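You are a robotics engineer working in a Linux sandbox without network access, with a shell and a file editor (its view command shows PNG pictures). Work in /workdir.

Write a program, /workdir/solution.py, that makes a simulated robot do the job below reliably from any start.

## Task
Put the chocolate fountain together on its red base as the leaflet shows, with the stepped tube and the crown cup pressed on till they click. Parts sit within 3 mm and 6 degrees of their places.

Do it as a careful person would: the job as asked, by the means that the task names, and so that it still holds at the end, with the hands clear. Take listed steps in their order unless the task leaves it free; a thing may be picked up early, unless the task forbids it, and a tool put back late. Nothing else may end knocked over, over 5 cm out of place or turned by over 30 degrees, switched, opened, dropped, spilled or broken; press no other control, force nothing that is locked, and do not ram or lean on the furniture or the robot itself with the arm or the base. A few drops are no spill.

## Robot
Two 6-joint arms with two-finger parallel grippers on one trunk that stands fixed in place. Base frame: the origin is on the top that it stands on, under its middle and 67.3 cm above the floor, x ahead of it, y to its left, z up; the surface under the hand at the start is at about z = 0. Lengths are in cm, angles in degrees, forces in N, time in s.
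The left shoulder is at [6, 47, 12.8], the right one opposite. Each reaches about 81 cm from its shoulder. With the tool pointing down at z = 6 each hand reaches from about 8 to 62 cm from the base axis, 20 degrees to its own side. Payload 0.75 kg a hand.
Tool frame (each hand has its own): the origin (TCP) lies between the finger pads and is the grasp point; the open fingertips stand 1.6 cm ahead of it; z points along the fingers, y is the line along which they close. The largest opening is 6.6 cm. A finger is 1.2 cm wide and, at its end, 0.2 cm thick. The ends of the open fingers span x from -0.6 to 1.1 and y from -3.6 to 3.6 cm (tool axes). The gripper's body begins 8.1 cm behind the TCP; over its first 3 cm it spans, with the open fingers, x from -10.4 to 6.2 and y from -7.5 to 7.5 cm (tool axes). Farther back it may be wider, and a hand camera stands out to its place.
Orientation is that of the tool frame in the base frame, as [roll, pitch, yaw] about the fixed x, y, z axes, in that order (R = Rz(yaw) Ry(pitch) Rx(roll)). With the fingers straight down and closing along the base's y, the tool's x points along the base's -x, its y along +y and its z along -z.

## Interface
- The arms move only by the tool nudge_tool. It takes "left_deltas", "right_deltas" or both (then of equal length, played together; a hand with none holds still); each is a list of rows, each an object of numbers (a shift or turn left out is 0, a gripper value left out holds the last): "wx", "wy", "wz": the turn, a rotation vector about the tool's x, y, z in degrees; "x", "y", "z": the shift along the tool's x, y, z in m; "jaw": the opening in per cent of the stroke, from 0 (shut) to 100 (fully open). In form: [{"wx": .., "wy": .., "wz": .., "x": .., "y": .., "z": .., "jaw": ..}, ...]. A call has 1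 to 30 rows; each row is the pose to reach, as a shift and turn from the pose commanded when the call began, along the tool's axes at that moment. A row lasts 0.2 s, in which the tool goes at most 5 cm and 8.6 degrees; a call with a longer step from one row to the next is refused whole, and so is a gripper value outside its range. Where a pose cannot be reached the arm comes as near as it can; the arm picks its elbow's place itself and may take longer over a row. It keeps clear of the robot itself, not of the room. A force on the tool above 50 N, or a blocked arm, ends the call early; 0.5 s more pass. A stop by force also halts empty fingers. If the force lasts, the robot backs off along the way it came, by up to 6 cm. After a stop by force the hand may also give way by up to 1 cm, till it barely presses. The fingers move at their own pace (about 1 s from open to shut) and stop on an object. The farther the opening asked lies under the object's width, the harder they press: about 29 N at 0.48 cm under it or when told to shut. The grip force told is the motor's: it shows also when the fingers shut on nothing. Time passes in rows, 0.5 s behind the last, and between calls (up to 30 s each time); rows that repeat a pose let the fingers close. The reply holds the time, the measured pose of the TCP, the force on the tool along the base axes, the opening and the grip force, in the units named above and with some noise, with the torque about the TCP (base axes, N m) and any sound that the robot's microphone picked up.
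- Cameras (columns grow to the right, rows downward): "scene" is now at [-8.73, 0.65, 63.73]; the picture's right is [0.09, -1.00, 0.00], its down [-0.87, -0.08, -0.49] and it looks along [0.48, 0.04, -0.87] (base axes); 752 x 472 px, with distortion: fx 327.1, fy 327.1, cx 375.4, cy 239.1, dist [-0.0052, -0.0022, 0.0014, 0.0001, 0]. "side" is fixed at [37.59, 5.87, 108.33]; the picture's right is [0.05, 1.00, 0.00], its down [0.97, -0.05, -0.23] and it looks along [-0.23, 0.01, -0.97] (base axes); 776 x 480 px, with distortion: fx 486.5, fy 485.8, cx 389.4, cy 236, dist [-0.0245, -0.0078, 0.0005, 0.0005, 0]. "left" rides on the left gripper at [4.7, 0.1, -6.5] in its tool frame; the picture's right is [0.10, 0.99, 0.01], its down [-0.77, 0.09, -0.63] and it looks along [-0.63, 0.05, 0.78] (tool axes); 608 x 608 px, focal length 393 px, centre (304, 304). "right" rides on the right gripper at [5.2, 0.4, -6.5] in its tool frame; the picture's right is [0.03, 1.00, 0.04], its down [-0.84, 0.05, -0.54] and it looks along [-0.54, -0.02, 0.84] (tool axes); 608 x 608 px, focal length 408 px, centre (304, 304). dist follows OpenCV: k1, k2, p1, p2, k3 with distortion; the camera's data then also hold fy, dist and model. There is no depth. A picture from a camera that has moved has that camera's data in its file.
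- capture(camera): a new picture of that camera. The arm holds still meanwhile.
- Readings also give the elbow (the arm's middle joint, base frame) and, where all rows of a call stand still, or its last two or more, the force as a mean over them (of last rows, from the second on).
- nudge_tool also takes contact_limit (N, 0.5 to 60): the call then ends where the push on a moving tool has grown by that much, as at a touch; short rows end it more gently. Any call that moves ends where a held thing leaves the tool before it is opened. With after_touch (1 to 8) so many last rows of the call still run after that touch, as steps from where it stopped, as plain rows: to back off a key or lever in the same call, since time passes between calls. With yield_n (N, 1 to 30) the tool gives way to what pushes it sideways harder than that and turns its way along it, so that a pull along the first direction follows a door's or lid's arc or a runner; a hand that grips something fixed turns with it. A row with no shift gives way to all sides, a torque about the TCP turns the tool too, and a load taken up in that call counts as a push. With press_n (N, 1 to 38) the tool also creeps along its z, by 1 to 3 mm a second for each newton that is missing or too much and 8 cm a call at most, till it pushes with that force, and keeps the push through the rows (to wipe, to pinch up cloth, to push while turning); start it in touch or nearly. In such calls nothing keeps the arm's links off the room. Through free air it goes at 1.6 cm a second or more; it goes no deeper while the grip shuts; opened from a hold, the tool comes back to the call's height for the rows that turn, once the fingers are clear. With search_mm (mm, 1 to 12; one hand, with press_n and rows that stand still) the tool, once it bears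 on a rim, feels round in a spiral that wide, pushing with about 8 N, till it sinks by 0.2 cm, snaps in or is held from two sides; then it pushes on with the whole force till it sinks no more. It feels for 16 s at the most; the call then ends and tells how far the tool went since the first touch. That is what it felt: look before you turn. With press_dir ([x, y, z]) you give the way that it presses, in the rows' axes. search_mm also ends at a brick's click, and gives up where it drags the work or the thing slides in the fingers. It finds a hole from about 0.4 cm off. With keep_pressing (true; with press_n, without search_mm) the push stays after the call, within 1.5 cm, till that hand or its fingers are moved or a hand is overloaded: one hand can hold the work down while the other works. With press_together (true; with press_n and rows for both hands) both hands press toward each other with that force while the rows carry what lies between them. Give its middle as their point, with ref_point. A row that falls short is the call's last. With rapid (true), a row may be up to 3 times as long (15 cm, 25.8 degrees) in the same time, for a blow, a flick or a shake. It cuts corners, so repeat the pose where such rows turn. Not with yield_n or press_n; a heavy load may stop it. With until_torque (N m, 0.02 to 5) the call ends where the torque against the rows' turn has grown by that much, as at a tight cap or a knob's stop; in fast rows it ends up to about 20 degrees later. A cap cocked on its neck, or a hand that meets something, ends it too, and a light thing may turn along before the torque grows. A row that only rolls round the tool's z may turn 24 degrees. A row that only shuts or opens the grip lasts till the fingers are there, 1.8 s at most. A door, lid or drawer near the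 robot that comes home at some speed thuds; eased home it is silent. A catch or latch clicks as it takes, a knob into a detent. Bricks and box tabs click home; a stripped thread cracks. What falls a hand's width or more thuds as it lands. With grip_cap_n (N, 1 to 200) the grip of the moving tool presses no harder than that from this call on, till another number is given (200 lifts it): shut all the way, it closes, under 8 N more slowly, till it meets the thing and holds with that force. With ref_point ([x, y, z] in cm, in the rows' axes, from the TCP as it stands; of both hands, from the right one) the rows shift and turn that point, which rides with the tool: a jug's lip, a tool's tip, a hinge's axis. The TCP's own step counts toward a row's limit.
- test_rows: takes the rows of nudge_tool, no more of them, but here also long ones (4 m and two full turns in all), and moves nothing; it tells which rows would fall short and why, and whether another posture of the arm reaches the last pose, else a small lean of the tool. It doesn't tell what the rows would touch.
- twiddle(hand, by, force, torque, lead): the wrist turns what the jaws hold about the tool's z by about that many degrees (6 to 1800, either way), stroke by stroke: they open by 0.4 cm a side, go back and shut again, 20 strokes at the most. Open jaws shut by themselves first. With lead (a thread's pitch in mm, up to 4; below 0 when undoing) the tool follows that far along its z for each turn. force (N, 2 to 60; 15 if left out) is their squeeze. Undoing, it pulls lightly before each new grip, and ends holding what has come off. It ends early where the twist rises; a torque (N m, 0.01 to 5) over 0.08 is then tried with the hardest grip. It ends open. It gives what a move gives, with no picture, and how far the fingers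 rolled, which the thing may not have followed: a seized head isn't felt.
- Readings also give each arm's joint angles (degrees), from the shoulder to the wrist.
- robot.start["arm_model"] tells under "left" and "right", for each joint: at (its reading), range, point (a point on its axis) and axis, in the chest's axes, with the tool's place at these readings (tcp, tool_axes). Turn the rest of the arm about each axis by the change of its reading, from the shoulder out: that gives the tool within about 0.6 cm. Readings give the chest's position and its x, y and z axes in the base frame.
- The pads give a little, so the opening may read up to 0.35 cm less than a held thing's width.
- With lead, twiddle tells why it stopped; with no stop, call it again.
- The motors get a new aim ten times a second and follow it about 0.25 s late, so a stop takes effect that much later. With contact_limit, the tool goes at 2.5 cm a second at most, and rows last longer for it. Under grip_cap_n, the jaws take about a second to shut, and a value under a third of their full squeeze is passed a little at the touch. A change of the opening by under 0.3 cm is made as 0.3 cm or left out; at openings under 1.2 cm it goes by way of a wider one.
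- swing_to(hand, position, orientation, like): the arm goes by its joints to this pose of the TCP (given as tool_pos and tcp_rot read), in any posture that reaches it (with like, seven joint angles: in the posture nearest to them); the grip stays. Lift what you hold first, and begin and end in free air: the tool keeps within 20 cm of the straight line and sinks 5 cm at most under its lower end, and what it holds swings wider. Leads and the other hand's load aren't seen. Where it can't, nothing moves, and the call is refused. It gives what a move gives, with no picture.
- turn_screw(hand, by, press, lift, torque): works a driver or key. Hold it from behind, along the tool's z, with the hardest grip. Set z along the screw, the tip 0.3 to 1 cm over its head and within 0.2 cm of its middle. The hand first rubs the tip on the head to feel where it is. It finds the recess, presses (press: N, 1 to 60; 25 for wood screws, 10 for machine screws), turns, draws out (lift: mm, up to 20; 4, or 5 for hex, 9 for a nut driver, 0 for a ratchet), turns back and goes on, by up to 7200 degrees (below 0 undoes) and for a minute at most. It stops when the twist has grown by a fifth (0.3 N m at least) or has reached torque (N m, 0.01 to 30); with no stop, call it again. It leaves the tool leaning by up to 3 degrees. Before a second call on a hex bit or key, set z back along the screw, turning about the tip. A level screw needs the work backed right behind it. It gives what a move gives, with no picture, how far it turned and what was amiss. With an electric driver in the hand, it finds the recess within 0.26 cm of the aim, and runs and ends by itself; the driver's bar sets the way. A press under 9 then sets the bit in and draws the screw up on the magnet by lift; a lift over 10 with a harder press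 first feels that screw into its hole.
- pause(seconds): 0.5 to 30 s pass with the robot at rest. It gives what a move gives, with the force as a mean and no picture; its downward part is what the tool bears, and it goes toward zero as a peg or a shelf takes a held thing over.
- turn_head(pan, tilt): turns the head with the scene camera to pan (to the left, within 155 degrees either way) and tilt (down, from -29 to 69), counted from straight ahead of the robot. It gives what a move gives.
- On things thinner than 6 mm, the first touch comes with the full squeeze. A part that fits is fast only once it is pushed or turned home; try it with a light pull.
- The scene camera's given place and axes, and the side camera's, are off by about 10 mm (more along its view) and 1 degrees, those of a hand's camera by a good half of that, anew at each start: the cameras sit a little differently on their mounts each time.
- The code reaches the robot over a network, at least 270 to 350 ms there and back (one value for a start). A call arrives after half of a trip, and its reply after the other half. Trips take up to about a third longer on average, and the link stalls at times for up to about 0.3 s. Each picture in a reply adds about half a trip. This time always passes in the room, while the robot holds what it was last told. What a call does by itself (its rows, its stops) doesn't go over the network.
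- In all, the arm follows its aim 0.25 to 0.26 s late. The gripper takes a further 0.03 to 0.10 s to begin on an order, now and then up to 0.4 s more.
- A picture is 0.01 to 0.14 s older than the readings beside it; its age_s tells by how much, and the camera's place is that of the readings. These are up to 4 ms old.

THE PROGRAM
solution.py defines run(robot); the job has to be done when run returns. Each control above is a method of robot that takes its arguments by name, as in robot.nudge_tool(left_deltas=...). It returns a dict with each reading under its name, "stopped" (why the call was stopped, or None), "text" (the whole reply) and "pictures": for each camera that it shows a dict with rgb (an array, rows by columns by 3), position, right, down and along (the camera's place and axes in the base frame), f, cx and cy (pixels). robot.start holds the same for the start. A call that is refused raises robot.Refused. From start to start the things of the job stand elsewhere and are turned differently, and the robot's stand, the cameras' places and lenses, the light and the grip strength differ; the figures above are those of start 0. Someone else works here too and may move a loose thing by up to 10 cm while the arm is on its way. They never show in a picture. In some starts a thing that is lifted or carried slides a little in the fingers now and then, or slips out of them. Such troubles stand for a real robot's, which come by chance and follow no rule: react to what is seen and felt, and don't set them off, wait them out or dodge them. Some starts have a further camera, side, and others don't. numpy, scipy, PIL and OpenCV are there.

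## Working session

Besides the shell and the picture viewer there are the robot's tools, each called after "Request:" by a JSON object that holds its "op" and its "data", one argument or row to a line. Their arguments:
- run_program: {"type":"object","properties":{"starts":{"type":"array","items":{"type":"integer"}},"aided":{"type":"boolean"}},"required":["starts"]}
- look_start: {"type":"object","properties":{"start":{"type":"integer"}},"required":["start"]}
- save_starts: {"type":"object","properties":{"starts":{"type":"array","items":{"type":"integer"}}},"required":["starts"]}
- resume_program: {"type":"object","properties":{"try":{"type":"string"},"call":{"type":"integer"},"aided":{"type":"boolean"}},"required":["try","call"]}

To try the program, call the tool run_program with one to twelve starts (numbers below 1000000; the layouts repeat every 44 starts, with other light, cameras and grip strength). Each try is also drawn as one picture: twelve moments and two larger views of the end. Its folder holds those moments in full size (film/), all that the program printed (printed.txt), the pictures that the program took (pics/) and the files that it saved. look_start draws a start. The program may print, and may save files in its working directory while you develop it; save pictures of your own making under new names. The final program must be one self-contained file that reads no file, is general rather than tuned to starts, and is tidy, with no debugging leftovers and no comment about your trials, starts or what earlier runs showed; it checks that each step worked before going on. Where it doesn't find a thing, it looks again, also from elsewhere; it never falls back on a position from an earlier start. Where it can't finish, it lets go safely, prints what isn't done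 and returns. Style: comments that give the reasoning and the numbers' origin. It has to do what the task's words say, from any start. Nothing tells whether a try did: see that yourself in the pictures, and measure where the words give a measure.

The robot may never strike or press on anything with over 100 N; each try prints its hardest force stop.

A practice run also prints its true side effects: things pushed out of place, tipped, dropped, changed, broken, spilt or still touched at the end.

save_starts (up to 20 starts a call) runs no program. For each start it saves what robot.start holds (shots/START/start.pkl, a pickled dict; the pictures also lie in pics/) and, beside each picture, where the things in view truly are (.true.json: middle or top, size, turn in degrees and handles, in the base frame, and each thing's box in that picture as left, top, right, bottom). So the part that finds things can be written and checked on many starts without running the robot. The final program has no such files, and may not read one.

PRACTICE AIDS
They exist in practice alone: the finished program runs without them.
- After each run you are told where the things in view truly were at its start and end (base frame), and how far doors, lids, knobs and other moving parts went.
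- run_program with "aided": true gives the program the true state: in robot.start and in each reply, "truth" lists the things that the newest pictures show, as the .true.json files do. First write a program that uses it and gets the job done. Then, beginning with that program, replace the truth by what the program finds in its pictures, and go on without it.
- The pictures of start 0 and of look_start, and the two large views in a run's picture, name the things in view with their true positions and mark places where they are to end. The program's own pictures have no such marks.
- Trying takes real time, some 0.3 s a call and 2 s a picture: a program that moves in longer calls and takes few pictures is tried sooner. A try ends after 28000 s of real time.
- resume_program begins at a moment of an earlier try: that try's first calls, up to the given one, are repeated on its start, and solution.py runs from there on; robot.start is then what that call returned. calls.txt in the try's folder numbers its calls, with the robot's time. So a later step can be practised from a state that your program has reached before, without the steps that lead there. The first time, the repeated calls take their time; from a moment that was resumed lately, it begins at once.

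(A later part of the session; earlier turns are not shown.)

```bash
cd /workdir && cat src/f_room.py src/g_cell.py src/h_survey.py
```

```text
# ---------------------------------------------------------------------------------------------- free room

# Balls that cover a hand, as x, y, z in tool axes and radius. A finger's y counts from half the opening.
HAND_BALLS = np.array([[0, 0, -16, 4], [0, 0, -12, 4], [-4, 0, -11, 3], [-8, 0, -10.7, 3], [-9.5, 0, -12.5, 3],
                       [3.5, 0, -8.5, 1.5], [5.2, 0, -7, 1.4], *([0, y, -8.2, 2.8] for y in (-5.4, -1.8, 1.8, 5.4))])
FINGER_BALLS = np.array([[0.3, 0.6, 0, 0.3], [0, 1.1, -2.4, 1.5], [0, 1.6, -4.6, 2.2]])
# The camera's pole leans back from the origin to the head; each arm has a turret and a box behind it.
FIXED_BALLS = np.vstack([
    np.linspace([0, 0, 4, 3.5], [-15, 0, 60, 2.5], 16), [[0, 0, 0, 6.5], [-13, 0, 65, 8]],
    *(np.array([[0, 0, -9, 9.5], [0, 0, -1, 7.5], [-13, 0, -10, 8.5]]) + [*at, 0] for at in SHOULDER.values())])
FEET = [box([-16, y - 13, 0], [18, y + 13, 1.5]) for _, y, _ in SHOULDER.values()]  # of the arms, and of the pole
FEET.append(np.vstack([ring(9, 0, 12), ring(7.5, 9, 12)]))
# Points on the arms' mounting plates, raised by the margin at which the robot stops itself.
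PLATES = np.vstack([np.mgrid[-4:18:1.5, -10.5:11:1.5, 3:4].reshape(3, -1).T + [0, y, 0] for _, y, _ in SHOULDER.values()])
PARKED = np.array([0.0, -30, -5, 0, 100, 0])  # drawn back and high, out of the other arm's way

Ways = namedtuple("Ways", "ease index postures")


def balls_between(first, last, count, radius):
    centres = np.moveaxis(np.linspace(first, last, count), 0, -2)
    return np.concatenate([centres, np.full(centres.shape[:-1] + (1,), radius)], -1)


def moved_balls(pose, balls):
    centres = apply(pose, balls[:, :3])
    return np.concatenate([centres, np.broadcast_to(balls[:, 3:], centres.shape[:-1] + (1,))], -1)


def part_balls(part):
    """Balls that cover a part, in its own frame."""
    if part.radius < 2.9:
        return balls_between(UP * part.radius / 2, UP * (part.height - part.radius / 2), 7, part.radius)
    thick = part.height / 2
    return np.c_[ring(part.radius - 0.7 * thick, thick, 12), np.full(12, 1.1 * thick)]


def arm_balls(side, joints, opening, load=None):
    """Balls that cover the upper arm, the forearm and the hand with its load."""
    elbow, tool = skeleton(side, joints)
    fingers = FINGER_BALLS + [0, opening / 2, 0, 0]
    hand = np.vstack([HAND_BALLS, fingers, fingers * [1, -1, 1, 1]] + ([] if load is None else [load]))
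    waist, upper = links(side, joints)[:2]
    return (moved_balls(waist @ upper, balls_between(0 * UP, UPPER_ARM[Z] * UP, 6, 5.5)),
            balls_between(elbow, apply(tool, -HAND * UP), 7, 3.8), moved_balls(tool, hand))


def gap(balls, others):
    """The least distance between two sets of balls."""
    one, two = balls[..., :3], others[..., :3]
    square = (one ** 2).sum(-1)[..., None] + (two ** 2).sum(-1)[..., None, :] - 2 * one @ np.swapaxes(two, -1, -2)
    return (np.sqrt(np.maximum(square, 0)) - balls[..., 3:] - others[..., None, :, 3]).min((-1, -2))


class Room:
    """All that an arm must keep clear of: the table, points on things, and balls on the rest of the robot."""

    FAR = 6.0  # distances beyond this are all the same to the planner

    def __init__(self, side, table, points, balls):
        self.side, self.table, self.tree = side, table, cKDTree(points)
        self.balls = np.vstack([FIXED_BALLS, balls])

    def clearance(self, joints, opening, load=None):
        upper, fore, hand = arm_balls(self.side, joints, opening, load)
        own = np.concatenate([fore, hand], -2)
        things = self.tree.query(own[..., :3], eps=0.05, distance_upper_bound=self.FAR + 4)[0]
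        things = (np.minimum(things, own[..., Z] - self.table + 0.5) - own[..., 3]).min(-1)
        itself = gap(hand, np.concatenate([upper, fore[..., :5, :]], -2)) + 1.5
        return np.minimum(np.minimum(things, self.FAR), np.minimum(gap(own, self.balls), itself))

    def ease(self, joints, opening, load=None):
        """How well an arm works in a posture, from 0 (not at all) to 1: it should be clear of things, off its
        end stops, and straight neither in the wrist nor in the elbow, where small moves need large turns."""
        ease = np.nan_to_num(np.minimum(joints[..., 4] - 12, joints[..., 2] + 68) / 25, nan=-1)
        ease = np.clip(np.minimum(ease, (leeway(joints) - 4) / 15), 0, 1)
        possible = ease > 0
        if possible.any():
            ease[possible] *= np.clip(self.clearance(joints[possible], opening, load) / 2, 0, 1) ** 0.5
        return ease

    def rate(self, ways, opening, liking=1.0):
        """Rates ways (a stack of lists of tool poses); gives those that can be gone, the easiest first."""
        joints = inverse(self.side, ways)
        joints[np.nan_to_num(abs(np.diff(joints, axis=1)), nan=999).max((1, 2), initial=0) > 50] = np.nan
        untwisted = 1 - 0.1 * np.nan_to_num(abs(joints[:, 0, 3:]).sum(-1)) / 360
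        ease = self.ease(joints, opening).min(-1) * untwisted * liking
        index = np.argsort(-ease)[:(ease > 0).sum()]
        return Ways(ease[index], index, joints[index])

    def route(self, start, goal, opening, load=None):
        """Postures by which the arm gets from start to goal, with as much air round it as can be had."""
        ends = self.clearance(np.array([start, goal]), opening, load)

        def clear(first, last):
            way = np.linspace(first, last, int(abs((last - first) * SWEEP).max() / 2.5) + 2)
            # Close to an end that has little air itself, less is asked for.
            away = abs(way[:, None] - [start, goal]).max(-1)
            return (self.clearance(way, opening, load) > np.minimum((ends - 0.5 + away / 15).min(-1), air)).all()

        for air in (4, 2.5, 1.5):
            route = connect(start, goal, clear)
            if route:
                return route
        raise Trouble(f"the {self.side} arm finds no free way")


def connect(start, goal, clear):
    """Grows random branches from both postures until two of them can be joined; None if that doesn't happen."""
    if clear(start, goal):
        return [start, goal]
    dice = np.random.default_rng(0)
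    trees = [[start]], [[goal]]
    for scatter in np.geomspace(1.5, 35, 300):
        via = start + np.clip(dice.uniform(-0.3, 1.3), 0, 1) * (goal - start)
        # Drawing the arm back and up is the likeliest way round things; the wrist keeps the hand's slope.
        drawn = dice.uniform(0, min(scatter / 8, 1)) * (PARKED - via)[1:3]
        via = via + np.r_[0, drawn, 0, -drawn.sum() * np.cos(np.radians(via[3])), 0] + scatter * dice.standard_normal(6)
        via = np.clip(via, [-170, -50, -66, -170, 18, -170], JOINT_HIGH - 5)
        if apply(forward("left", np.r_[0, via[1:]]), -HAND * UP)[X] < SHOULDER["left"][X] + 6:
            continue  # a wrist right over the shoulder leaves the posture undefined
        joined = []
        for tree in trees:
            for branch in sorted(tree, key=lambda way: norm((way[-1] - via) * SWEEP) + 20 * len(way))[:2]:
                if clear(branch[-1], via):
                    tree.append(branch + [via])
                    joined.append(branch)
                    break
        if len(joined) == 2:
            return joined[0] + [via] + joined[1][::-1]
    return None


# ---------------------------------------------------------------------------------------------- work cell

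BALL_CORNERS = np.vstack([ring(1, 0, 8), ring(0.7, 0.7, 6), ring(0.7, -0.7, 6), UP, -UP])

Guess = namedtuple("Guess", "bonus support anchor spread tail")  # how likely it seems, and arguments for Part.put
Outcome = namedtuple("Outcome", "match guess middle mean cov")


class Cell:
    """The robot among the things: taking pictures, measuring parts in them, and getting about."""

    def __init__(self, robot):
        self.robot, self.belief, self.readings = robot, Belief(), dict(robot.start)
        self.arms = {side: Arm(robot, side, self.belief, self.readings) for side in SHOULDER}
        self.parts = {name: Part(name, self.belief) for name in SHAPES}
        self.scene_fault = self.belief.add([0.7, 0.7, 1.3, 0.013, 0.013, 0.013])  # its stated error
        self.clutter = np.zeros((0, 3))  # points on the things that are no parts

    @property
    def table(self):
        return self.belief.mean[self.belief.table][Z]

    def known(self, *without):
        return [part for part in self.parts.values() if part.known and part not in without]

    def tower(self, *without):
        return [part for part in self.known(*without) if part.name == BASE or isinstance(part.support, Part)]

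    def other(self, arm):
        return next(other for other in self.arms.values() if other is not arm)

    def look(self, camera, picture=None):
        """A view from a camera, in which all that the robot hides is marked."""
        picture = picture or self.robot.capture(camera=camera)["pictures"][camera]
        carrier = self.arms.get(camera)
        view = View(picture, carrier.camera_chain() if carrier else [camera_pose(picture), self.scene_fault])
        into_camera = inv(self.belief.pose(view.chain))
        balls = [FIXED_BALLS]
        for arm in self.arms.values():
            fingers, body = hand_blocks(arm.opening)
            for block in fingers if arm is carrier else fingers + body:
                view.cover(apply(into_camera @ arm.pose, block))
            balls += arm_balls(arm.side, arm.joints, arm.opening)[:2]
        for ball in moved_balls(into_camera, np.vstack(balls)):
            if ball[Z] > 3 * ball[3]:
                view.cover(ball[:3] + ball[3] * BALL_CORNERS)
        return view

    def fit(self, view, part):
        return Fit(view, part, self.known(part))

    def measure(self, view, *parts):
        """Corrects the belief by each part that the view shows where it is expected; gives those parts."""
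        seen = []
        for part in parts:
            fit = self.fit(view, part)
            if fit.good:
                fit.accept()
                seen.append(part)
        return seen

    def track(self, view, part, block, spread):
        """Measures a part, allowing that a block of the belief may have jumped by about `spread`; True if seen."""
        fit, cov = self.fit(view, part), self.belief.cov
        if fit.score is not None:
            self.belief.cov = cov.copy()
            self.belief.loosen(block, spread)
            jumped = self.fit(view, part)
            self.belief.cov = cov
            if jumped.good and jumped.score > fit.score + 0.05:
                fit = jumped
        if fit.good:
            fit.accept()
        return fit.good

    def sight(self, view, part):
        """How well a view should show a part: near and whole is best."""
        skin = apply(inv(self.belief.pose(view.chain)), part.skin)
        return view.shows(skin).mean() ** 3 * view.focal[0] / norm(skin.mean(0))

    def choose(self, part, guesses, views, match):
        """Tries each guess on the four views that show it best. The part is put where the best one leads if that
        reaches `match`, and is forgotten otherwise. Gives the part's middle for each guess, the best first."""
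        before, outcomes = (self.belief.mean, self.belief.cov), []
        for guess in guesses:
            self.belief.mean, self.belief.cov = map(np.copy, before)
            part.put(*guess[1:])
            total, weight = 0.0, 0.5 if len(views) > 1 else 1e-9  # of many views, poor sights alone prove little
            for view in sorted(views, key=lambda view: -self.sight(view, part))[:4]:
                fit = self.fit(view, part)
                if fit.score is not None:
                    fit.accept()
                    total, weight = total + self.sight(view, part) * fit.score, weight + self.sight(view, part)
            outcomes.append(Outcome(total / weight, guess, part.skin.mean(0), self.belief.mean, self.belief.cov))
        outcomes.sort(key=lambda outcome: -outcome.match - outcome.guess.bonus)
        self.belief.mean, self.belief.cov = before
        part.forget()
        if outcomes and outcomes[0].match > match:
            part.put(*outcomes[0].guess[1:])
            self.belief.mean, self.belief.cov = outcomes[0].mean, outcomes[0].cov
        return [outcome.middle for outcome in outcomes]

    def room(self, arm, *without, other_at=None):
        """What is in an arm's way, leaving out some parts."""
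        other = self.other(arm)
        points = [part.skin for part in self.known(arm.held, *without)]
        balls = arm_balls(other.side, other.posture if other_at is None else other_at, other.opening, other.load)
        return Room(arm.side, self.table, np.vstack([self.clutter, PLATES, *points]), np.vstack(balls))

    def travel(self, arm, goal):
        """Takes an arm through free room to a posture."""
        route = self.room(arm).route(arm.posture, goal, arm.opening, arm.load)
        vias = [np.clip(via + arm.joints - arm.posture, JOINT_LOW + 2, JOINT_HIGH - 2) for via in route[1:-1]]
        arm.sweep(vias + [arm.solve(forward(arm.side, goal), goal)], pace=2.2 if arm.held else 3.5)

    def park(self, arm):
        if abs(arm.posture - PARKED).max() > 8:
            self.travel(arm, PARKED)

    def aim_camera(self, arm, room, target, distance, slope, liking):
        """Aims an arm's camera at a point, as nearly from that distance and slope as the arm can do it with ease;
        `liking` rates the camera's places. False if there is no such place."""
        distances, slopes, headings, rolls = (grid.ravel() for grid in np.meshgrid(
            distance * np.array([1, 1.25, 1.6, 2.1]), np.clip(slope + np.array([-15, 0, 12, 25]), 10, 89),
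            np.arange(0, 360, 15), (0, 180)))
        # The target is put 8 degrees off the picture's middle, on the side away from the fingers.
        cameras = (shift(target) @ turn(Z, headings) @ turn(Y, 90 + slopes) @ lift(-distances) @ turn(Z, 90 + rolls)
                   @ turn(X, -8))
        places = cameras[:, :3, 3]
        sight_lines = np.linspace(target + 10 * (places - target) / distances[:, None], places, 8)
        unobstructed = np.clip(room.tree.query(sight_lines, distance_upper_bound=3)[0].min(0) / 3, 0.2, 1)
        liking = liking(places) * unobstructed * distance / distances / (1 + ((slopes - slope) / 25) ** 2)
        ways = room.rate((cameras @ inv(arm.mount))[:, None], arm.opening, liking)
        if len(ways.ease):
            self.travel(arm, ways.postures[0, 0])
        return len(ways.ease) > 0


# ------------------------------------------------------------------------------------------------ survey

# Cubes of 1 cm over all that the arms reach, up to the height of the tallest thing there, the leaflet.
CUBES = np.moveaxis(np.mgrid[-25:86, -72:76, 0.5:26], 0, -1).astype(np.float32)
BLOCK = 1.4  # height of the drying peg's block, on which the auger may stand


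def disc(radius):
    return cv2.getStructuringElement(cv2.MORPH_ELLIPSE, (2 * radius + 1,) * 2)


def bare_wood(view, camera):
    """The pixels that show the bare table and the heading of its grain; None if the view has too little of it. The
    wood has one tint, and streaks that all run one way; things have edges across them, another tint or no streaks."""
    rows, columns = np.indices(view.clear.shape)
    flat = (np.dstack([columns, rows]) - view.centre) / view.focal
    rays = np.dstack([flat, np.ones(rows.shape)]) @ camera[:3, :3].T
    spots = camera[:2, 3] + rays[..., :2] * camera[Z, 3] / np.maximum(-rays[..., 2:], 1e-3)
    glare = view.rgb.max(2) > 248
    # The wood is learnt from the stretch between the arms, which is mostly bare.
    sample = (abs(spots - [30, 0]) < [22, 50]).all(2) & (view.clear > 0) & ~glare & (rows % 5 + columns % 5 == 0)
    if sample.sum() < 150:
        return None
    smooth = np.log(blur(view.rgb, 1.3) + 25)
    dx, dy = (cv2.Sobel(smooth, -1, *order) / 8 for order in ((1, 0), (0, 1)))

    def change(heading, where=...):
        way = turn(Z, heading)[:3, Y] @ camera[:3, :3]
        way = way[:2] - way[Z] * flat[where]
        return abs(dx[where] * way[..., :1] + dy[where] * way[..., 1:]).max(-1) / norm(way, axis=-1)

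    few = sample.nonzero()
    grain = min(range(-30, 31), key=lambda heading: np.minimum(change(heading, few), 0.02).mean())
    along, across = change(grain), change(grain + 90)
    tint = blur(smooth - smooth.mean(2, keepdims=True), 1.5)
    odd = norm(tint - np.median(tint[few], 0), axis=2)
    plain = ((along < 0.008 + 3 * np.median(along[few])) & (across < 0.03 + 3 * np.median(across[few]))
             & (glare | (odd < 0.06 + 1.5 * np.median(odd[few]))))
    plain = cv2.morphologyEx(np.uint8(plain), cv2.MORPH_CLOSE, disc(1)) & view.clear
    inner = np.float32(cv2.erode(plain, disc(2)))
    usual = np.average((across - along)[few], weights=inner[few] + 1e-9)
    streaked = blur(np.minimum(across - along, 2 * usual) * inner, 7) > 0.25 * usual * blur(inner, 7)
    wood = cv2.morphologyEx(plain & (streaked | glare), cv2.MORPH_OPEN, disc(7))
    patches = ndimage.label(wood)[0]
    wood &= np.bincount(patches.ravel())[patches] > 2500
    return ndimage.binary_dilation(wood, iterations=6, mask=plain), grain  # shadows round things drown the streaks


def rests(part):
    """The ways in which a part can rest on the table, each as a list of poses with its middle over the origin."""
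    skin = apply(part.belief.stretch(), part.shape.skin)
    tipped = turn(Y, np.arange(1.0 if part.name in (BASE, BASIN) else 181.0)) @ lift(-skin[:, Z].mean())
    height = -apply(tipped, skin)[..., Z].min(1)
    for tilt in np.flatnonzero(height == ndimage.minimum_filter1d(height, 15, mode="mirror")):
        yield lift(height[tilt]) @ turn(Z, np.arange(0, 360 if tilt % 180 else 1, 15)) @ tipped[tilt]
    if part.name == AUGER:
        yield [lift(BLOCK * part.belief.stretch()[Z, Z])]


def guesses_at(part, pose, spread, bonus=0.0):
    """Guesses for a part that rests near a pose over the table. The auger's flight may be turned any way."""
    anchor = shift(apply(pose, UP * part.height / 2)) @ turn(Z, bearing(pose[:3, Z]))
    if 10 < lean(pose) < 170:
        spreads, own_axis = [spread, spread, 0.1, 0, 0.02, spread / 5], X
    else:
        spreads, own_axis = [spread, spread, 0.1 if part.name == AUGER else 0.03, 0.005, 0.005, 0], Z
    spreads[3 + own_axis] = 0.4 * part.keyed
    return [Guess(bonus, None, anchor, spreads, inv(anchor) @ pose @ turn(Z, spin)) for spin in part.spins]


class Survey:
    """Pictures of the table from many sides, and what they tell together: which cubes are filled, and by what."""

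    def __init__(self, cell):
        self.cell, self.belief = cell, cell.belief
        self.views, self.woods = [], {}
        self.filled = self.on_table = self.footed = None

    def add(self, *views):
        for view in views:
            # The pictures are matched only after the arms have moved on, so each keeps a slop of its own.
            view.chain = view.chain + [self.belief.add(np.multiply(SLOP, 2))]
        self.views += views
        self.align(views, self.cell.known())
        woods = {view: bare_wood(view, self.belief.pose(view.chain)) for view in views}
        self.woods.update({view: wood for view, wood in woods.items() if wood})

    def align(self, views, parts):
        """Corrects views by parts that have been found, the plainest sights first."""
        for view, part in sorted(product(views, parts), key=lambda pair: -self.cell.sight(*pair)):
            self.cell.measure(view, part)

    def count(self):
        """Works out for each cube what share of the views see an unknown thing there, and where the table ends."""
        votes = np.zeros((2, *CUBES.shape[:3]))
        for view, (wood, _) in self.woods.items():
            into_camera = inv(self.belief.pose(view.chain))
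            unexplained = copy(view)
            for known in FEET + [part.skin for part in self.cell.known()]:
                unexplained.cover(apply(into_camera, known))
            pixels = view.pixels(apply(into_camera @ lift(self.cell.table), CUBES))
            seen = view.at(np.where(wood, 2, unexplained.clear), pixels)
            votes += [seen == 1, seen == 2]
        self.filled = (votes[0] + 0.15) / (votes.sum(0) + 0.3)
        plan = CUBES[:, :, 0]
        for part in self.cell.known():
            self.filled[cKDTree(part.skin[:, :2]).query(plan[..., :2])[0] < min(2, part.radius - 0.6)] = 0
        # The table's sides run across its grain. Between the arms' feet and the leaflet both are in plain sight.
        patches = ndimage.label(self.filled[..., 0] < 0.33)[0]
        top = patches == np.bincount(patches[patches > 0]).argmax()
        grain = np.median([grain for _, grain in self.woods.values()])
        depth, width, _ = np.moveaxis(apply(turn(Z, -grain), plan), -1, 0)
        right, left = np.percentile(width[top & (abs(plan[..., X] - 30) < 11)], [1, 99])
        self.on_table = (width > right) & (width < left) & (depth > np.percentile(depth[top], 0.5))
        self.on_table &= ((plan[..., X] > 13) | (abs(plan[..., Y]) < 38)) & (norm(plan, axis=-1) > 9)  # not on FEET
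        self.footed = (self.filled[..., :3].mean(2) > 0.35) & (votes[0, ..., 0] > 1)

    def clutter(self):
        """Points on the things that are no known parts. They stand on the table, so a column of cubes counts
        only if its foot is filled, and only as far up as it is filled on the whole."""
        self.count()
        heights = np.pad(np.cumsum(self.filled - 0.6, 2), ((0, 0), (0, 0), (1, 0))).argmax(2)
        heights *= self.on_table & self.footed
        solid = CUBES[..., Z] < ndimage.grey_opening(heights, 2)[..., None]
        return CUBES[solid & ~ndimage.binary_erosion(solid)] + self.cell.table * UP

    def candidates(self, part):
        """The resting poses in which a part best fills the filled cubes while those round it are empty."""
        self.count()
        places = np.argwhere((self.filled[..., 1] > 0.4) & self.on_table)
        around = np.mgrid[-14:15, -14:15, :26].reshape(3, -1).T
        filled, dice = np.pad(self.filled, ((0, 14), (0, 14), (0, 0)), constant_values=1), np.random.default_rng(0)
        for poses in rests(part):
            rated, chosen = [], []
            for pose in poses:
                skin = cKDTree(apply(pose @ self.belief.stretch(), part.shape.skin))
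                away = skin.query(around + 0.5 * UP, distance_upper_bound=3.5)[0]
                filling = 0
                for sign, zone in ((1, away < 0.6), (-1, (away > 2) & (away < 3.5))):
                    x, y, z = dice.permutation(around[zone])[:300].T
                    filling = filling + sign * filled[places[:, :1] + x, places[:, 1:] + y, z].mean(1)
                rated += [(filling[i], shift(CUBES[(*places[i], 0)] * [1, 1, 0]) @ pose)
                          for i in np.argsort(-filling)[:80]]
            for filling, pose in sorted(rated, key=lambda entry: -entry[0]):
                ends = apply(pose, [0 * UP, part.height * UP])
                if filling > 0.1 and len(chosen) < 7 and all(abs(ends - other).max() > 3.5 for other in chosen):
                    chosen.append(ends)
                    yield filling, pose

    def find(self, part, match, hints):
        """Finds a part if it matches that well somewhere; gives the likeliest places for it."""
        guesses = [guess for filling, pose in self.candidates(part)
                   for guess in guesses_at(part, pose, 0.6, filling / 2 + 0.12 * (abs(lean(pose) - part.lean) < 20))]
        places = []
        for place in self.cell.choose(part, guesses + hints, self.views, match):
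            if all(norm(place - other) > 8 for other in places):
                places.append(place)
        if part.known:
            self.align(self.views, [part])
        return places
```

```bash
cd /workdir && cat src/i_plan.py src/j_scout.py
```

```text
# ---------------------------------------------------------------------------------------------- planning

# The leaflet's order. For each part: what it sits on, and how high its foot then is over that one's foot.
SEATS = {BASIN: (BASE, 6.77), AUGER: (BASE, 8.4), WIDE: (BASIN, 0.28), LARGE: (WIDE, 4.75), STEPPED: (WIDE, 8.2),
         MIDDLE: (STEPPED, 1.25), SMALL: (STEPPED, 5.35), CROWN: (STEPPED, 9.2), GUIDE: (CROWN, 0.47)}
# For each part: radius and height of the plain stretch by which it is taken, the best slope of the fingers (0 is
# level with the camera below, 90 straight down, more has the camera on top), and the other slopes that will do.
GRIPS = {BASIN: (1.55, 1.1, 105, (72, 80, 90, 98, 112, 118, 123)),
         AUGER: (0.39, 17.2, 45, (5, 15, 25, 35, 55, 65)),
         WIDE: (1.99, 8.0, 25, (0, 10, 18, 32)),
         LARGE: (2.43, 3.2, 32, (26, 29, 35)),
         STEPPED: (1.82, 4.8, 25, (5, 12, 18, 32)),
         MIDDLE: (2.24, 2.9, 36, (28, 32, 42)),
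         SMALL: (2.05, 2.6, 40, (30, 34, 48, 56)),
         CROWN: (2.6, 2.3, 60, (31, 35, 42, 50, 70, 80, 90)),
         GUIDE: (1.06, 3.4, 50, (26, 32, 40, 60, 70, 80, 90))}
# A second stretch on each slim part, by which it is drawn clear if it has come to lie against something.
SPARE_GRIPS = {AUGER: (1.05, 1.2), WIDE: (1.99, 3.0), STEPPED: (1.63, 8.6), GUIDE: (0.86, 1.2)}
PINCH = np.array([0.3, 0, 1.0])  # the fingers meet at their tips, so things are taken there and not at the TCP
SPINS = np.arange(0.0, 360, 10)
RISE = 5.0  # a part is lifted this far before it is carried: over the flat parts, yet no long fall
HOVER = 6.0  # from this far back the camera has a part well in sight, and the fingers are still clear of it

Move = namedtuple("Move", "ease arm grip spin hover spot")  # it ends at the spot or, without one, on the seat


class Grip:
    """A way to hold a part. The part is round, so the hand may come from any side: that is the spin."""

    def __init__(self, part, slope, radius, height):
        width, _, tall, _ = np.diag(part.belief.stretch())
        self.part, self.slope, self.height, self.width = part, slope, height * tall, 2 * radius * width
        self.opening = min(self.width + 2.2, STROKE)
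        self.liking = 1 / (1 + min(abs(slope - GRIPS[part.name][2]), 45) / 100)
        self.in_hand = shift(PINCH) @ turn(Y, -90 - slope)

    def tool(self, pose, spin):
        return pose @ turn(Z, spin) @ lift(self.height) @ inv(self.in_hand)

    def access(self, room, pose, rise):
        """The ways to have the part in this grip at a pose, and their spins."""
        spins = SPINS
        if is_lying(pose):  # a lying part is taken from above
            spins = np.round(bearing(-pose[Z, :3]), -1) + np.array([-20, -10, 0, 10, 20])
        ways = approaches(room, self.tool(pose, spins), self.opening, rise)
        return ways, spins[ways.index]


def approaches(room, tools, opening, rise):
    """Rates poses of the tool on a part, each with the fingers drawn back, on the part, and raised with it by
    half of `rise` and by all of it."""
    ways = np.stack([tools @ lift(-HOVER), tools, lift(rise / 2) @ tools, lift(rise) @ tools], 1)
    return room.rate(ways, opening, 1 - abs(tools[:, Z, Y]))


def nearness(postures, others):
    """Near 1 for postures that are alike; between such, the way is short and the hand stays level."""
    return 1 / (1 + abs(postures - others).sum(-1) / 600)


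class Planner:
    """Chooses the arm and the grip for a part."""

    def __init__(self, cell, part, failures=()):
        self.cell, self.part, self.failures = cell, part, failures
        self.rooms = {arm: cell.room(arm, part, other_at=PARKED) for arm in cell.arms.values()}
        *stretch, best, slopes = GRIPS[part.name]
        self.grips = [Grip(part, slope, *stretch) for slope in (best, *slopes)]
        # Away from the tower, the fingers may slope in any way in which the part itself leaves room for them.
        reach = 120 if part.radius < 3 else 90 - min(slopes)
        self.all_grips = self.grips + [Grip(part, 90 + off, *stretch) for off in range(-120, 121, 15)
                                       if abs(off) <= reach]
        if part.name in SPARE_GRIPS and is_lying(part.pose):
            self.all_grips += [Grip(part, slope, *SPARE_GRIPS[part.name]) for slope in (-30, 0, 30, 150, 180, 210)]

    def access(self, grips, pose, rise):
        return {(arm, grip): grip.access(room, pose, rise) for arm, room in self.rooms.items() for grip in grips}

    def link(self, origin, goal, spot=None):
        """The easiest move in one grip between two poses, given the access to each."""
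        best = Move(0, *[None] * 5)
        for (arm, grip), (end, end_spins) in goal.items():
            start, spins = origin[arm, grip]
            ease = np.minimum.outer(start.ease, end.ease) * nearness(start.postures[:, None, -1], end.postures[:, -1])
            if grip.part.keyed and spot is None:
                ease *= np.subtract.outer(spins, end_spins) % 90 == 0
            for failure in self.failures:  # after a failure, another way is worth trying
                ease *= np.clip(abs(start.postures[:, :1] - failure.hover).sum(-1) / 200, 0.1, 1)
            if ease.max(initial=0) * grip.liking > best.ease:
                way = ease.max(1).argmax()
                best = Move(ease.max() * grip.liking, arm, grip, spins[way], start.postures[way, 0], spot)
        return best

    def spots(self):
        """Poses on free stretches of the table between the arms."""
        part = self.part
        places = shift(np.mgrid[16:53:3, -33:34:3, :1].reshape(3, -1).T + self.cell.table * UP)
        things = np.vstack([self.cell.clutter, PLATES] + [other.skin for other in self.cell.known(part)])
        things, spots = cKDTree(things[:, :2]), []
        poses = [np.eye(4)] if part.name != AUGER else []  # it would hardly stay standing
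        if part.name in SPARE_GRIPS:
            poses += [pose for group in rests(part) for pose in group[::3] if 80 < lean(pose) < 100]
        for pose in poses:
            balls = moved_balls(places @ pose, part_balls(part))
            free = (things.query(balls[..., :2])[0] - balls[..., 3]).min(1)
            for _ in range(4 if is_lying(pose) else 10):
                if free.max() > 2:
                    spots.append(places[free.argmax()] @ pose)
                    free[norm(places - places[free.argmax()], axis=(1, 2)) < 8] = 0
        return spots

    def next_move(self, seat, headroom):
        """The move to the seat. If that is awkward or impossible, a move to a spot from which it is easy."""
        goal = self.access(self.grips, seat, headroom)
        best = self.link(self.access(self.grips, self.part.pose, RISE), goal)
        if best.ease < 0.25 and not self.part.support:
            origin = self.access(self.all_grips, self.part.pose, RISE)
            for spot in self.spots():
                between = self.access(self.all_grips, spot, RISE)
                first = self.link(origin, between, spot)
                ease = (0.35 if is_lying(spot) else 0.5) * min(first.ease, self.link(between, goal).ease)  # it may roll
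                if ease > best.ease:
                    best = first._replace(ease=ease)
        if not best.ease:
            raise Trouble(f"neither arm gets at the {self.part.name}")
        return best


# ---------------------------------------------------------------------------------------------- scouting

# Postures from which a hand's camera looks down from about 50 cm: far out, then drawn in.
LOOKOUTS = {side: np.array([[inward * waist, 8, -30, 0, 72, 165] for waist in (0, 32, 65)]
                           + [[inward * waist, -22, -15, 0, 72, 165] for waist in (95, 60, 25, -10)], float)
            for side, inward in (("left", -1), ("right", 1))}
SEARCH_ORDER = (BASE, BASIN, LARGE, MIDDLE, SMALL, WIDE, CROWN, STEPPED, AUGER, GUIDE)  # the plainest first
SURE = 0.45  # a part that matches less well than this from afar gets a closer look


def pin_heading(view, base):
    """By how much the base's square pin is turned in the base's frame, from the edges of its top face."""
    sides = turn(Z, np.arange(0.0, 360, 90))
    points = np.vstack(apply(sides, np.linspace([0.35, -0.28, 0], [0.35, 0.28, 0], 6))) + base.shape.height * UP
    headings = np.arange(90.0)
    solids = inv(base.belief.pose(view.chain)) @ base.pose @ base.belief.stretch() @ turn(Z, headings)
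    pixels, normals = view.project(solids, points, np.repeat(sides[:, :3, Y], 6, 0))
    nudges = np.mgrid[-3:3.1:0.5, -3:3.1:0.5].reshape(2, -1).T[:, None, None]
    match = view.agreement(view.field, pixels + nudges, normals).mean(-1).max(0)
    return np.degrees(np.angle(match @ np.exp(4j * np.radians(headings)))) / 4


class Scout(Cell):
    """Finds out how things stand."""

    def wake(self):
        """Lifts both hands out of the still unknown room, and finds how their cameras sit."""
        for arm in self.arms.values():
            arm.sweep([np.where([1, 0, 0, 1, 0, 1], arm.joints, PARKED)], pace=3.5)
        for arm in self.arms.values():
            self.park(arm)
        for arm in self.arms.values():
            for posture in LOOKOUTS[arm.side]:
                mount, match = true_mount(self.look(arm.side), arm.mount, arm.opening)
                if match > 0.75:  # a dark background behind a finger lowers it from 0.8
                    arm.mount = mount
                    break
                self.travel(arm, posture)
            else:
                raise Trouble(f"the {arm.side} camera does not make out its fingers")
            self.park(arm)

    def close_looks(self, target, distance, slope):
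        """Views of a point from the hands that get there, with the camera kept above all that may stand about."""
        for arm in sorted(self.arms.values(), key=lambda arm: norm(SHOULDER[arm.side] - target)):
            if self.aim_camera(arm, self.room(arm), target, distance, slope, lambda places: places[:, Z] > 23):
                view = self.look(arm.side)
                self.measure(view, *self.known())
                self.park(arm)
                yield view

    def track_tower(self, view):
        """Measures the tower, which someone may have moved; True if some of it was seen."""
        tower = sorted(self.tower(), key=lambda part: -part.radius * self.sight(view, part))
        for part in tower[:2]:
            if self.measure(view, part) or part.radius > 4 and self.track(view, part, self.parts[BASE].block,
                                                                         [4, 4, 0, 0, 0, 0]):
                self.measure(view, *[other for other in tower if other is not part])
                return True
        return bool(self.measure(view, *tower[2:]))

    def survey(self, hints):
        """Looks the table over and finds all loose parts anew. `hints` gives further guesses for a part."""
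        from_hands, from_head = [], []
        for arm in self.arms.values():
            self.park(arm)
        for arm in self.arms.values():
            arm.set_jaws(STROKE)
            for posture in LOOKOUTS[arm.side]:
                self.travel(arm, posture)
                from_hands.append(self.look(arm.side))
            self.park(arm)
        for pan in (0, -30, 30):
            self.robot.turn_head(pan=pan, tilt=58)
            from_head.append(self.look("scene"))
        for part in self.known(*self.tower()):
            part.forget()
        if self.tower():
            self.track_tower(from_head[0])
        survey, unknowns = Survey(self), len(self.belief.mean)
        try:
            # The head's pictures agree among themselves at once; those of the hands are tied in by base and basin.
            for views, names in ((from_head, SEARCH_ORDER[:2]), (from_hands, SEARCH_ORDER)):
                survey.add(*views)
                missing = [self.parts[name] for name in names if not self.parts[name].known]
                places = {part: survey.find(part, SURE, hints(part)) for part in missing}
            for part in missing:
                for place in places[part][:3]:
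                    if not part.known:
                        self.clutter = survey.clutter()
                        survey.add(*self.close_looks(place, 27, 45 if place[Z] > 6 else 70))
                        survey.find(part, part.match, hints(part))
            self.clutter = survey.clutter()
        finally:
            self.belief.drop_from(unknowns)

    def find_pin(self):
        """Turns the base's frame so that its axes run along the sides of the pin."""
        base = self.parts[BASE]
        for view in self.close_looks(apply(base.pose, base.height * UP), 16, 80):
            base.tail = base.tail @ turn(Z, pin_heading(view, base))
            return
        raise Trouble("neither camera gets over the base")
```

```bash
cd /workdir && cat src/k_job.py
```

```text
# ---------------------------------------------------------------------------------------------- lowering

# Heights of a part's foot over its seat at which it has to find its way over or into something.
GATES = {BASIN: (1.65,), AUGER: (1.7,), WIDE: (17.2, 1.35), LARGE: (2.3,), STEPPED: (9.0, 1.05),
         MIDDLE: (7.0, 3.8), SMALL: (3.3,), CROWN: (1.05,), GUIDE: (2.3,)}
SLIDE = [0.4, 0.08, 0.4, 0.04, 0.15, 0.05]  # how far a part may slide and swing between the fingertips


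class Descent:
    """Lowers the part in a hand straight down to a place, which is given as a chain."""

    def __init__(self, cell, arm, place):
        self.cell, self.arm, self.part, self.place = cell, arm, arm.held, place
        self.twist = 0.0

    @property
    def offset(self):
        return (self.part.pose - self.cell.belief.pose(self.place))[:3, 3]

    @property
    def height(self):
        return self.offset[Z]

    def tool(self, height):
        return lift(height) @ self.cell.belief.pose(self.place) @ turn(Z, self.twist) @ inv(self.arm.in_hand)

    def observe(self):
        """Measures part and tower with both hands' cameras: the holding hand's tells if the part has slid, the
        other one's where the holding hand truly is."""
        cell, part, seen = self.cell, self.part, False
        for arm in (self.arm, cell.other(self.arm)):
            view = cell.look(arm.side)
            cell.measure(view, *cell.tower())
            seen |= cell.track(view, part, *((self.arm.slop, np.multiply(SLOP, 6)) if seen else (part.block, SLIDE)))
        return seen

    def centre(self, height, within):
        for _ in range(3):
            self.arm.settle(self.tool(height), within, self.arm.in_hand[:3, 3])
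            if self.observe() and norm(self.offset[:2]) < 1.3 * within:
                break

    def rise(self, goal):
        for height in np.arange(goal, self.height, -1.5)[::-1]:
            self.arm.glide(self.tool(height), 0.5)

    def sink(self, goal, step, patience):
        """Goes down by steps until the part is at a height or stays held up. The arm pushes with about 10 N for
        each cm that it lags, so when held up it presses on only a little, and rubs round in a widening spiral."""
        mark, stalls = self.height, 0
        while self.height > goal and stalls < patience:
            rub = shift(apply(turn(Z, 135 * stalls), [0.035 * stalls, 0, 0]))
            self.arm.glide(rub @ self.tool(max(self.height - (0.06 if stalls else step), goal - 0.2)), 0.6 * step)
            mark, stalls = (self.height, 0) if self.height < mark - 0.15 else (mark, stalls + 1)

    def lower(self, goal, step):
        """Sinks to a height. A part that is held up is lifted and centred anew; the auger is also turned, in case
        its socket has missed the corners of the pin."""
        for twist in (0, 15, -15, 30, -30, 45):
            if twist:
                self.twist = twist * self.part.keyed
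                self.centre(self.height + 0.6, 0.07)
            self.sink(goal, step, patience=7)
            self.observe()
            if self.height < goal + 0.2:
                return
        raise Trouble(f"the {self.part.name} is held up {self.height:.1f} cm over its seat")

    def thread(self):
        """Takes the part down through its gates to the seat."""
        gates = np.multiply(GATES[self.part.name], self.cell.belief.stretch()[Z, Z])
        for gate, goal in zip(gates, [*(gates[:-1] - 1), 0.2]):
            if self.height > gate:
                self.lower(gate + 0.8, step=1.0)
                self.centre(gate + 0.5, 0.07)
            if self.height > goal:
                self.lower(goal, step=0.4)


# ----------------------------------------------------------------------------------------------- the job

CLICKING = {STEPPED: 1.33, CROWN: 2.29}  # the parts that click, and the inner radius of their upper rims
HEEL, HEEL_THICKNESS = np.array([0.9, 0, 1.05]), 0.47  # where the fingers' lower edges are to meet such a rim
PLAY = [0.05, 0.05, 0.03, 0.004, 0.004, 0]  # how a part that is home may stand off its seat
ASKEW = [0.15, 0.15, 0.6, 0.06, 0.06, 0]  # and one that is not


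@contextmanager
def reported():
    """Tells of a trouble and goes on."""
    try:
        yield
    except Trouble as trouble:
        print(f"Trouble: {trouble}.")


class Job(Scout):
    """Builds the tower, part by part."""

    def __init__(self, robot):
        super().__init__(robot)
        self.clicked = set()
        self.failures = []  # moves by which the present part could not be picked up

    def over_seat(self, part, height=0.0):
        """What a part sits on, and the pose on that of its seat or of a gate."""
        below, seat = SEATS[part.name]
        return self.parts[below], lift((seat + height) * self.belief.stretch()[Z, Z])

    def seat(self, part):
        below, anchor = self.over_seat(part)
        return below.pose @ anchor

    def headroom(self, part):
        """How far over its seat a part has to be to clear the tower."""
        return max(other.pose[Z, 3] + other.height for other in self.tower(part)) + 2.5 - self.seat(part)[Z, 3]

    def is_home(self, part):
        """Within the task's 3 mm and 6 degrees, with a margin for the cameras' error, and clicked if it clicks."""
        if part not in self.tower() or part.name in CLICKING and part not in self.clicked:
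            return False
        offset = inv(self.seat(part)) @ part.pose
        return norm(offset[:3, 3]) < 0.27 and lean(offset) < 4.5

    def reach_for(self, part):
        """Brings a hand before a part and looks closely. The move is planned anew if the part lies otherwise."""
        for allowed_turn in (15, 30, 180):
            expected = part.pose
            move = Planner(self, part, self.failures).next_move(self.seat(part), self.headroom(part))
            self.park(self.other(move.arm))
            move.arm.set_jaws(move.grip.opening)
            self.travel(move.arm, move.hover)
            view = self.look(move.arm.side)
            self.measure(view, *self.tower())
            if not part.support:
                poses = [lift(-self.table) @ expected]
                if is_lying(expected):  # from afar, the two ends of a lying part look much alike
                    middle = shift(apply(poses[0], UP * part.height / 2))
                    poses.append(middle @ turn(Z, 180) @ inv(middle) @ poses[0])
                self.choose(part, [guess for pose in poses for guess in guesses_at(part, pose, 0.7)], [view], 0.4)
                if not part.known:
                    raise Trouble(f"the {part.name} is not where it was")
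            change = inv(expected) @ part.pose
            turned = bearing(change[:3, X])
            if norm(change[:3, 3]) < 1.5 and lean(change) < 10 and abs(turned) <= allowed_turn:
                return move._replace(spin=move.spin - turned)
        raise Trouble(f"the looks at the {part.name} do not agree")

    def pick(self, move):
        arm, grip, part = move.arm, move.grip, move.grip.part
        self.failures.append(move)
        for back, within in ((2.5, 0.3), (0, 0.1)):
            tool = grip.tool(part.pose, move.spin) @ lift(-back)
            arm.glide(tool, 1.0)
            arm.settle(tool, within, PINCH)
            if not self.track(self.look(arm.side), part, part.block, [0.5, 0.5, 0.1, 0, 0, 0.05]) and back:
                part.forget()
                raise Trouble(f"the {part.name} is not before the fingers")
        arm.settle(grip.tool(part.pose, move.spin), 0.12, PINCH)
        arm.set_jaws(0)
        if not -0.45 < arm.opening - grip.width < 0.2:  # the pads give by up to 0.35
            part.forget()
            raise Trouble(f"the fingers closed to {arm.opening} cm, which does not fit the {part.name}")
        on_table = not part.support
        part.put(arm, grip.in_hand, [0.2, 0.05, 0.2, 0.04, 0.08, 0.2 * part.keyed],
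                 lift(-grip.height) @ turn(Z, -move.spin))
        arm.grip, self.failures = grip, []
        self.measure(self.look(arm.side), part)
        if on_table:
            arm.glide(lift(RISE) @ arm.pose, 1.0)
            self.track(self.look(arm.side), part, part.block, SLIDE)

    def bring(self, arm, poses, height):
        """Carries the part in a hand to a height over the easiest of some poses, and gives that pose."""
        self.park(self.other(arm))
        ways = approaches(self.room(arm), poses @ inv(arm.in_hand), arm.grip.opening, height)
        if not len(ways.ease):
            raise Trouble(f"the {arm.held.name} cannot be brought there as it lies in the fingers")
        best = np.argmax(ways.ease * nearness(ways.postures[:, -1], arm.posture))
        self.travel(arm, ways.postures[best, -1])
        return poses[ways.index[best]]

    def watch(self, descent):
        """Brings the free hand's camera to the side. The holding hand's camera judges distance badly, so the free
        one should look across its line of sight, along the way that its fingers close."""
        arm, part, helper = descent.arm, descent.part, self.other(descent.arm)
        tools = [descent.tool(descent.height / 2), descent.tool(0), descent.tool(0) @ lift(-HOVER)]
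        swept = arm_balls(arm.side, np.array([arm.posture] + [arm.solve(tool, arm.joints) for tool in tools]),
                          STROKE, arm.load)
        room = self.room(helper)
        room.balls = np.vstack([room.balls, *(balls.reshape(-1, 4) + [0, 0, 0, 2] for balls in swept)])
        target = apply(self.seat(part), min(self.headroom(part) / 2, 7) * UP)

        def crosswise(places):
            sight = (places - target)[:, :2]
            return 0.3 + abs(sight @ tools[1][:2, Y]) / norm(sight, axis=1)

        slope = {BASIN: 55, AUGER: 40, WIDE: 40}.get(part.name, 20)  # it has to see over the basin's rim
        helper.set_jaws(STROKE)
        self.aim_camera(helper, room, target, 20, slope, crosswise)
        self.track_tower(self.look(helper.side))

    def is_threaded(self, part):
        offset = (inv(self.seat(part)) @ part.pose)[:3, 3]
        return norm(offset[:2]) < 2 and offset[Z] < self.headroom(part) - 1.5

    def descent(self, arm, pose):
        """The descent to the seat of the part in a hand, turned about its axis as in `pose`."""
        below, anchor = self.over_seat(arm.held)
        return Descent(self, arm, below.chain() + [anchor, turn(Z, bearing((inv(below.pose) @ pose)[:3, X]))])

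    def assemble(self, arm):
        """Puts the part in a hand on its seat, and presses it home if it clicks."""
        part, pose = arm.held, arm.held.pose
        for _ in range(3):
            seat = self.seat(part)
            if not self.is_threaded(part):
                pose = self.bring(arm, seat @ turn(Z, SPINS[::9] if part.keyed else SPINS), self.headroom(part))
            descent = self.descent(arm, pose)
            self.watch(descent)
            if norm((self.seat(part) - seat)[:3, 3]) < 2:
                break
        descent.observe()
        descent.centre(min(descent.height, self.headroom(part) - 1), 0.25)
        descent.thread()
        arm.relax()
        arm.grip = None
        spread = np.add(PLAY, np.multiply([0, 0, 0, 0.01, 0.01, 0.2], part.keyed))
        part.put(*self.over_seat(part), spread, turn(Z, bearing((inv(self.seat(part)) @ part.pose)[:3, X])))
        if part.name in CLICKING:
            arm.press_home(PINCH)
            if not arm.heard_snap:
                self.press_rim(arm, part)

    def press_rim(self, arm, part):
        """Presses a part home that slides in the fingers before it clicks. Their tips are set just inside its rim,
        where their slanting backs bear on both sides alike."""
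        grasp = arm.pose

        def tool(height):
            return shift(apply(part.pose, (part.height + height) * UP) - apply(grasp, HEEL)) @ grasp

        arm.set_jaws(STROKE)
        arm.glide(tool(1.5), 0.8)
        arm.set_jaws(2 * (CLICKING[part.name] * self.belief.stretch()[X, X] - HEEL_THICKNESS))
        for height in (1.5, 1.0, 0.8):
            self.inspect(part)
            arm.settle(tool(height), 0.08, HEEL)
        arm.glide(tool(0), 0.3)
        arm.press_home(HEEL)
        arm.glide(tool(1.5), 0.8)

    def set_down(self, arm, spot):
        """Sets the part in a hand down on the table: at the spot or, without one, wherever there is room."""
        part, pose = arm.held, lift(self.table - arm.held.skin[:, Z].min()) @ arm.held.pose
        with reported():
            if self.is_threaded(part):
                self.descent(arm, part.pose).rise(self.headroom(part))
            spots = np.reshape(Planner(self, part).spots() if spot is None else spot, (-1, 1, 4, 4))
            pose = self.bring(arm, (spots @ turn(Z, SPINS)).reshape(-1, 4, 4), RISE)
            self.track(self.look(arm.side), part, part.block, SLIDE)
        if arm.held:
            descent = Descent(self, arm, [pose])
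            descent.sink(1.2, step=1.0, patience=2)
            descent.sink(-1.0, step=0.3, patience=3)
            arm.relax()
            arm.grip = None
            part.put(*guesses_at(part, lift(-self.table) @ pose, 0.5)[0][1:])

    def inspect(self, part):
        """Measures how a part sits on the tower once the fingers are off it."""
        seen = False
        for side in self.arms:
            view = self.look(side)
            self.measure(view, *self.tower(part))
            seen |= self.track(view, part, part.block, ASKEW)
        if not seen:
            part.forget()
            raise Trouble(f"the {part.name} is not seen on its seat")

    def attempt(self, part):
        """Picks a part up and puts it on the tower, or else down again. The hand ends empty and drawn back."""
        move = self.reach_for(part)
        try:
            with reported():
                self.pick(move)
                if move.spot is None:
                    self.assemble(move.arm)
            if move.arm.held:
                self.set_down(move.arm, move.spot)
        finally:
            if move.arm.heard_snap:
                self.clicked.add(part)
            with reported():
                move.arm.let_go(move.grip.opening, HOVER)
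        if part in self.tower():
            self.inspect(part)

    def locate(self, part):
        """Looks for a part if its place is not known. Once handled, it may also have fallen onto the tower."""
        def perches(sought):
            heights = (0, *GATES[part.name]) if sought is part and part.name != BASE else ()
            return [Guess(0.35, *self.over_seat(part, height), ASKEW, turn(Z, spin))
                    for height in heights for spin in part.spins]

        for _ in range(2):
            if not part.known:
                with reported():
                    self.survey(perches)
        if not part.known:
            raise Trouble(f"the {part.name} is nowhere to be seen")

    def install(self, part):
        for _ in range(7):
            self.locate(part)
            if self.is_home(part):
                return
            try:
                self.attempt(part)
            except Trouble as trouble:
                print(f"Trouble: {trouble}.")
                part.forget()
        if not self.is_home(part):
            raise Trouble(f"the {part.name} does not get home")

    def work(self):
        self.wake()
        self.locate(self.parts[BASE])
        with reported():
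            self.find_pin()
        for name in SEATS:
            self.install(self.parts[name])


def run(robot):
    job = Job(robot)
    with reported():
        job.work()
    for arm in job.arms.values():
        with reported():
            job.park(arm)
    missing = [name for name in SEATS if not job.is_home(job.parts[name])]
    print(f"Not done: {', '.join(missing)}." if missing else "The fountain is put together.")
```

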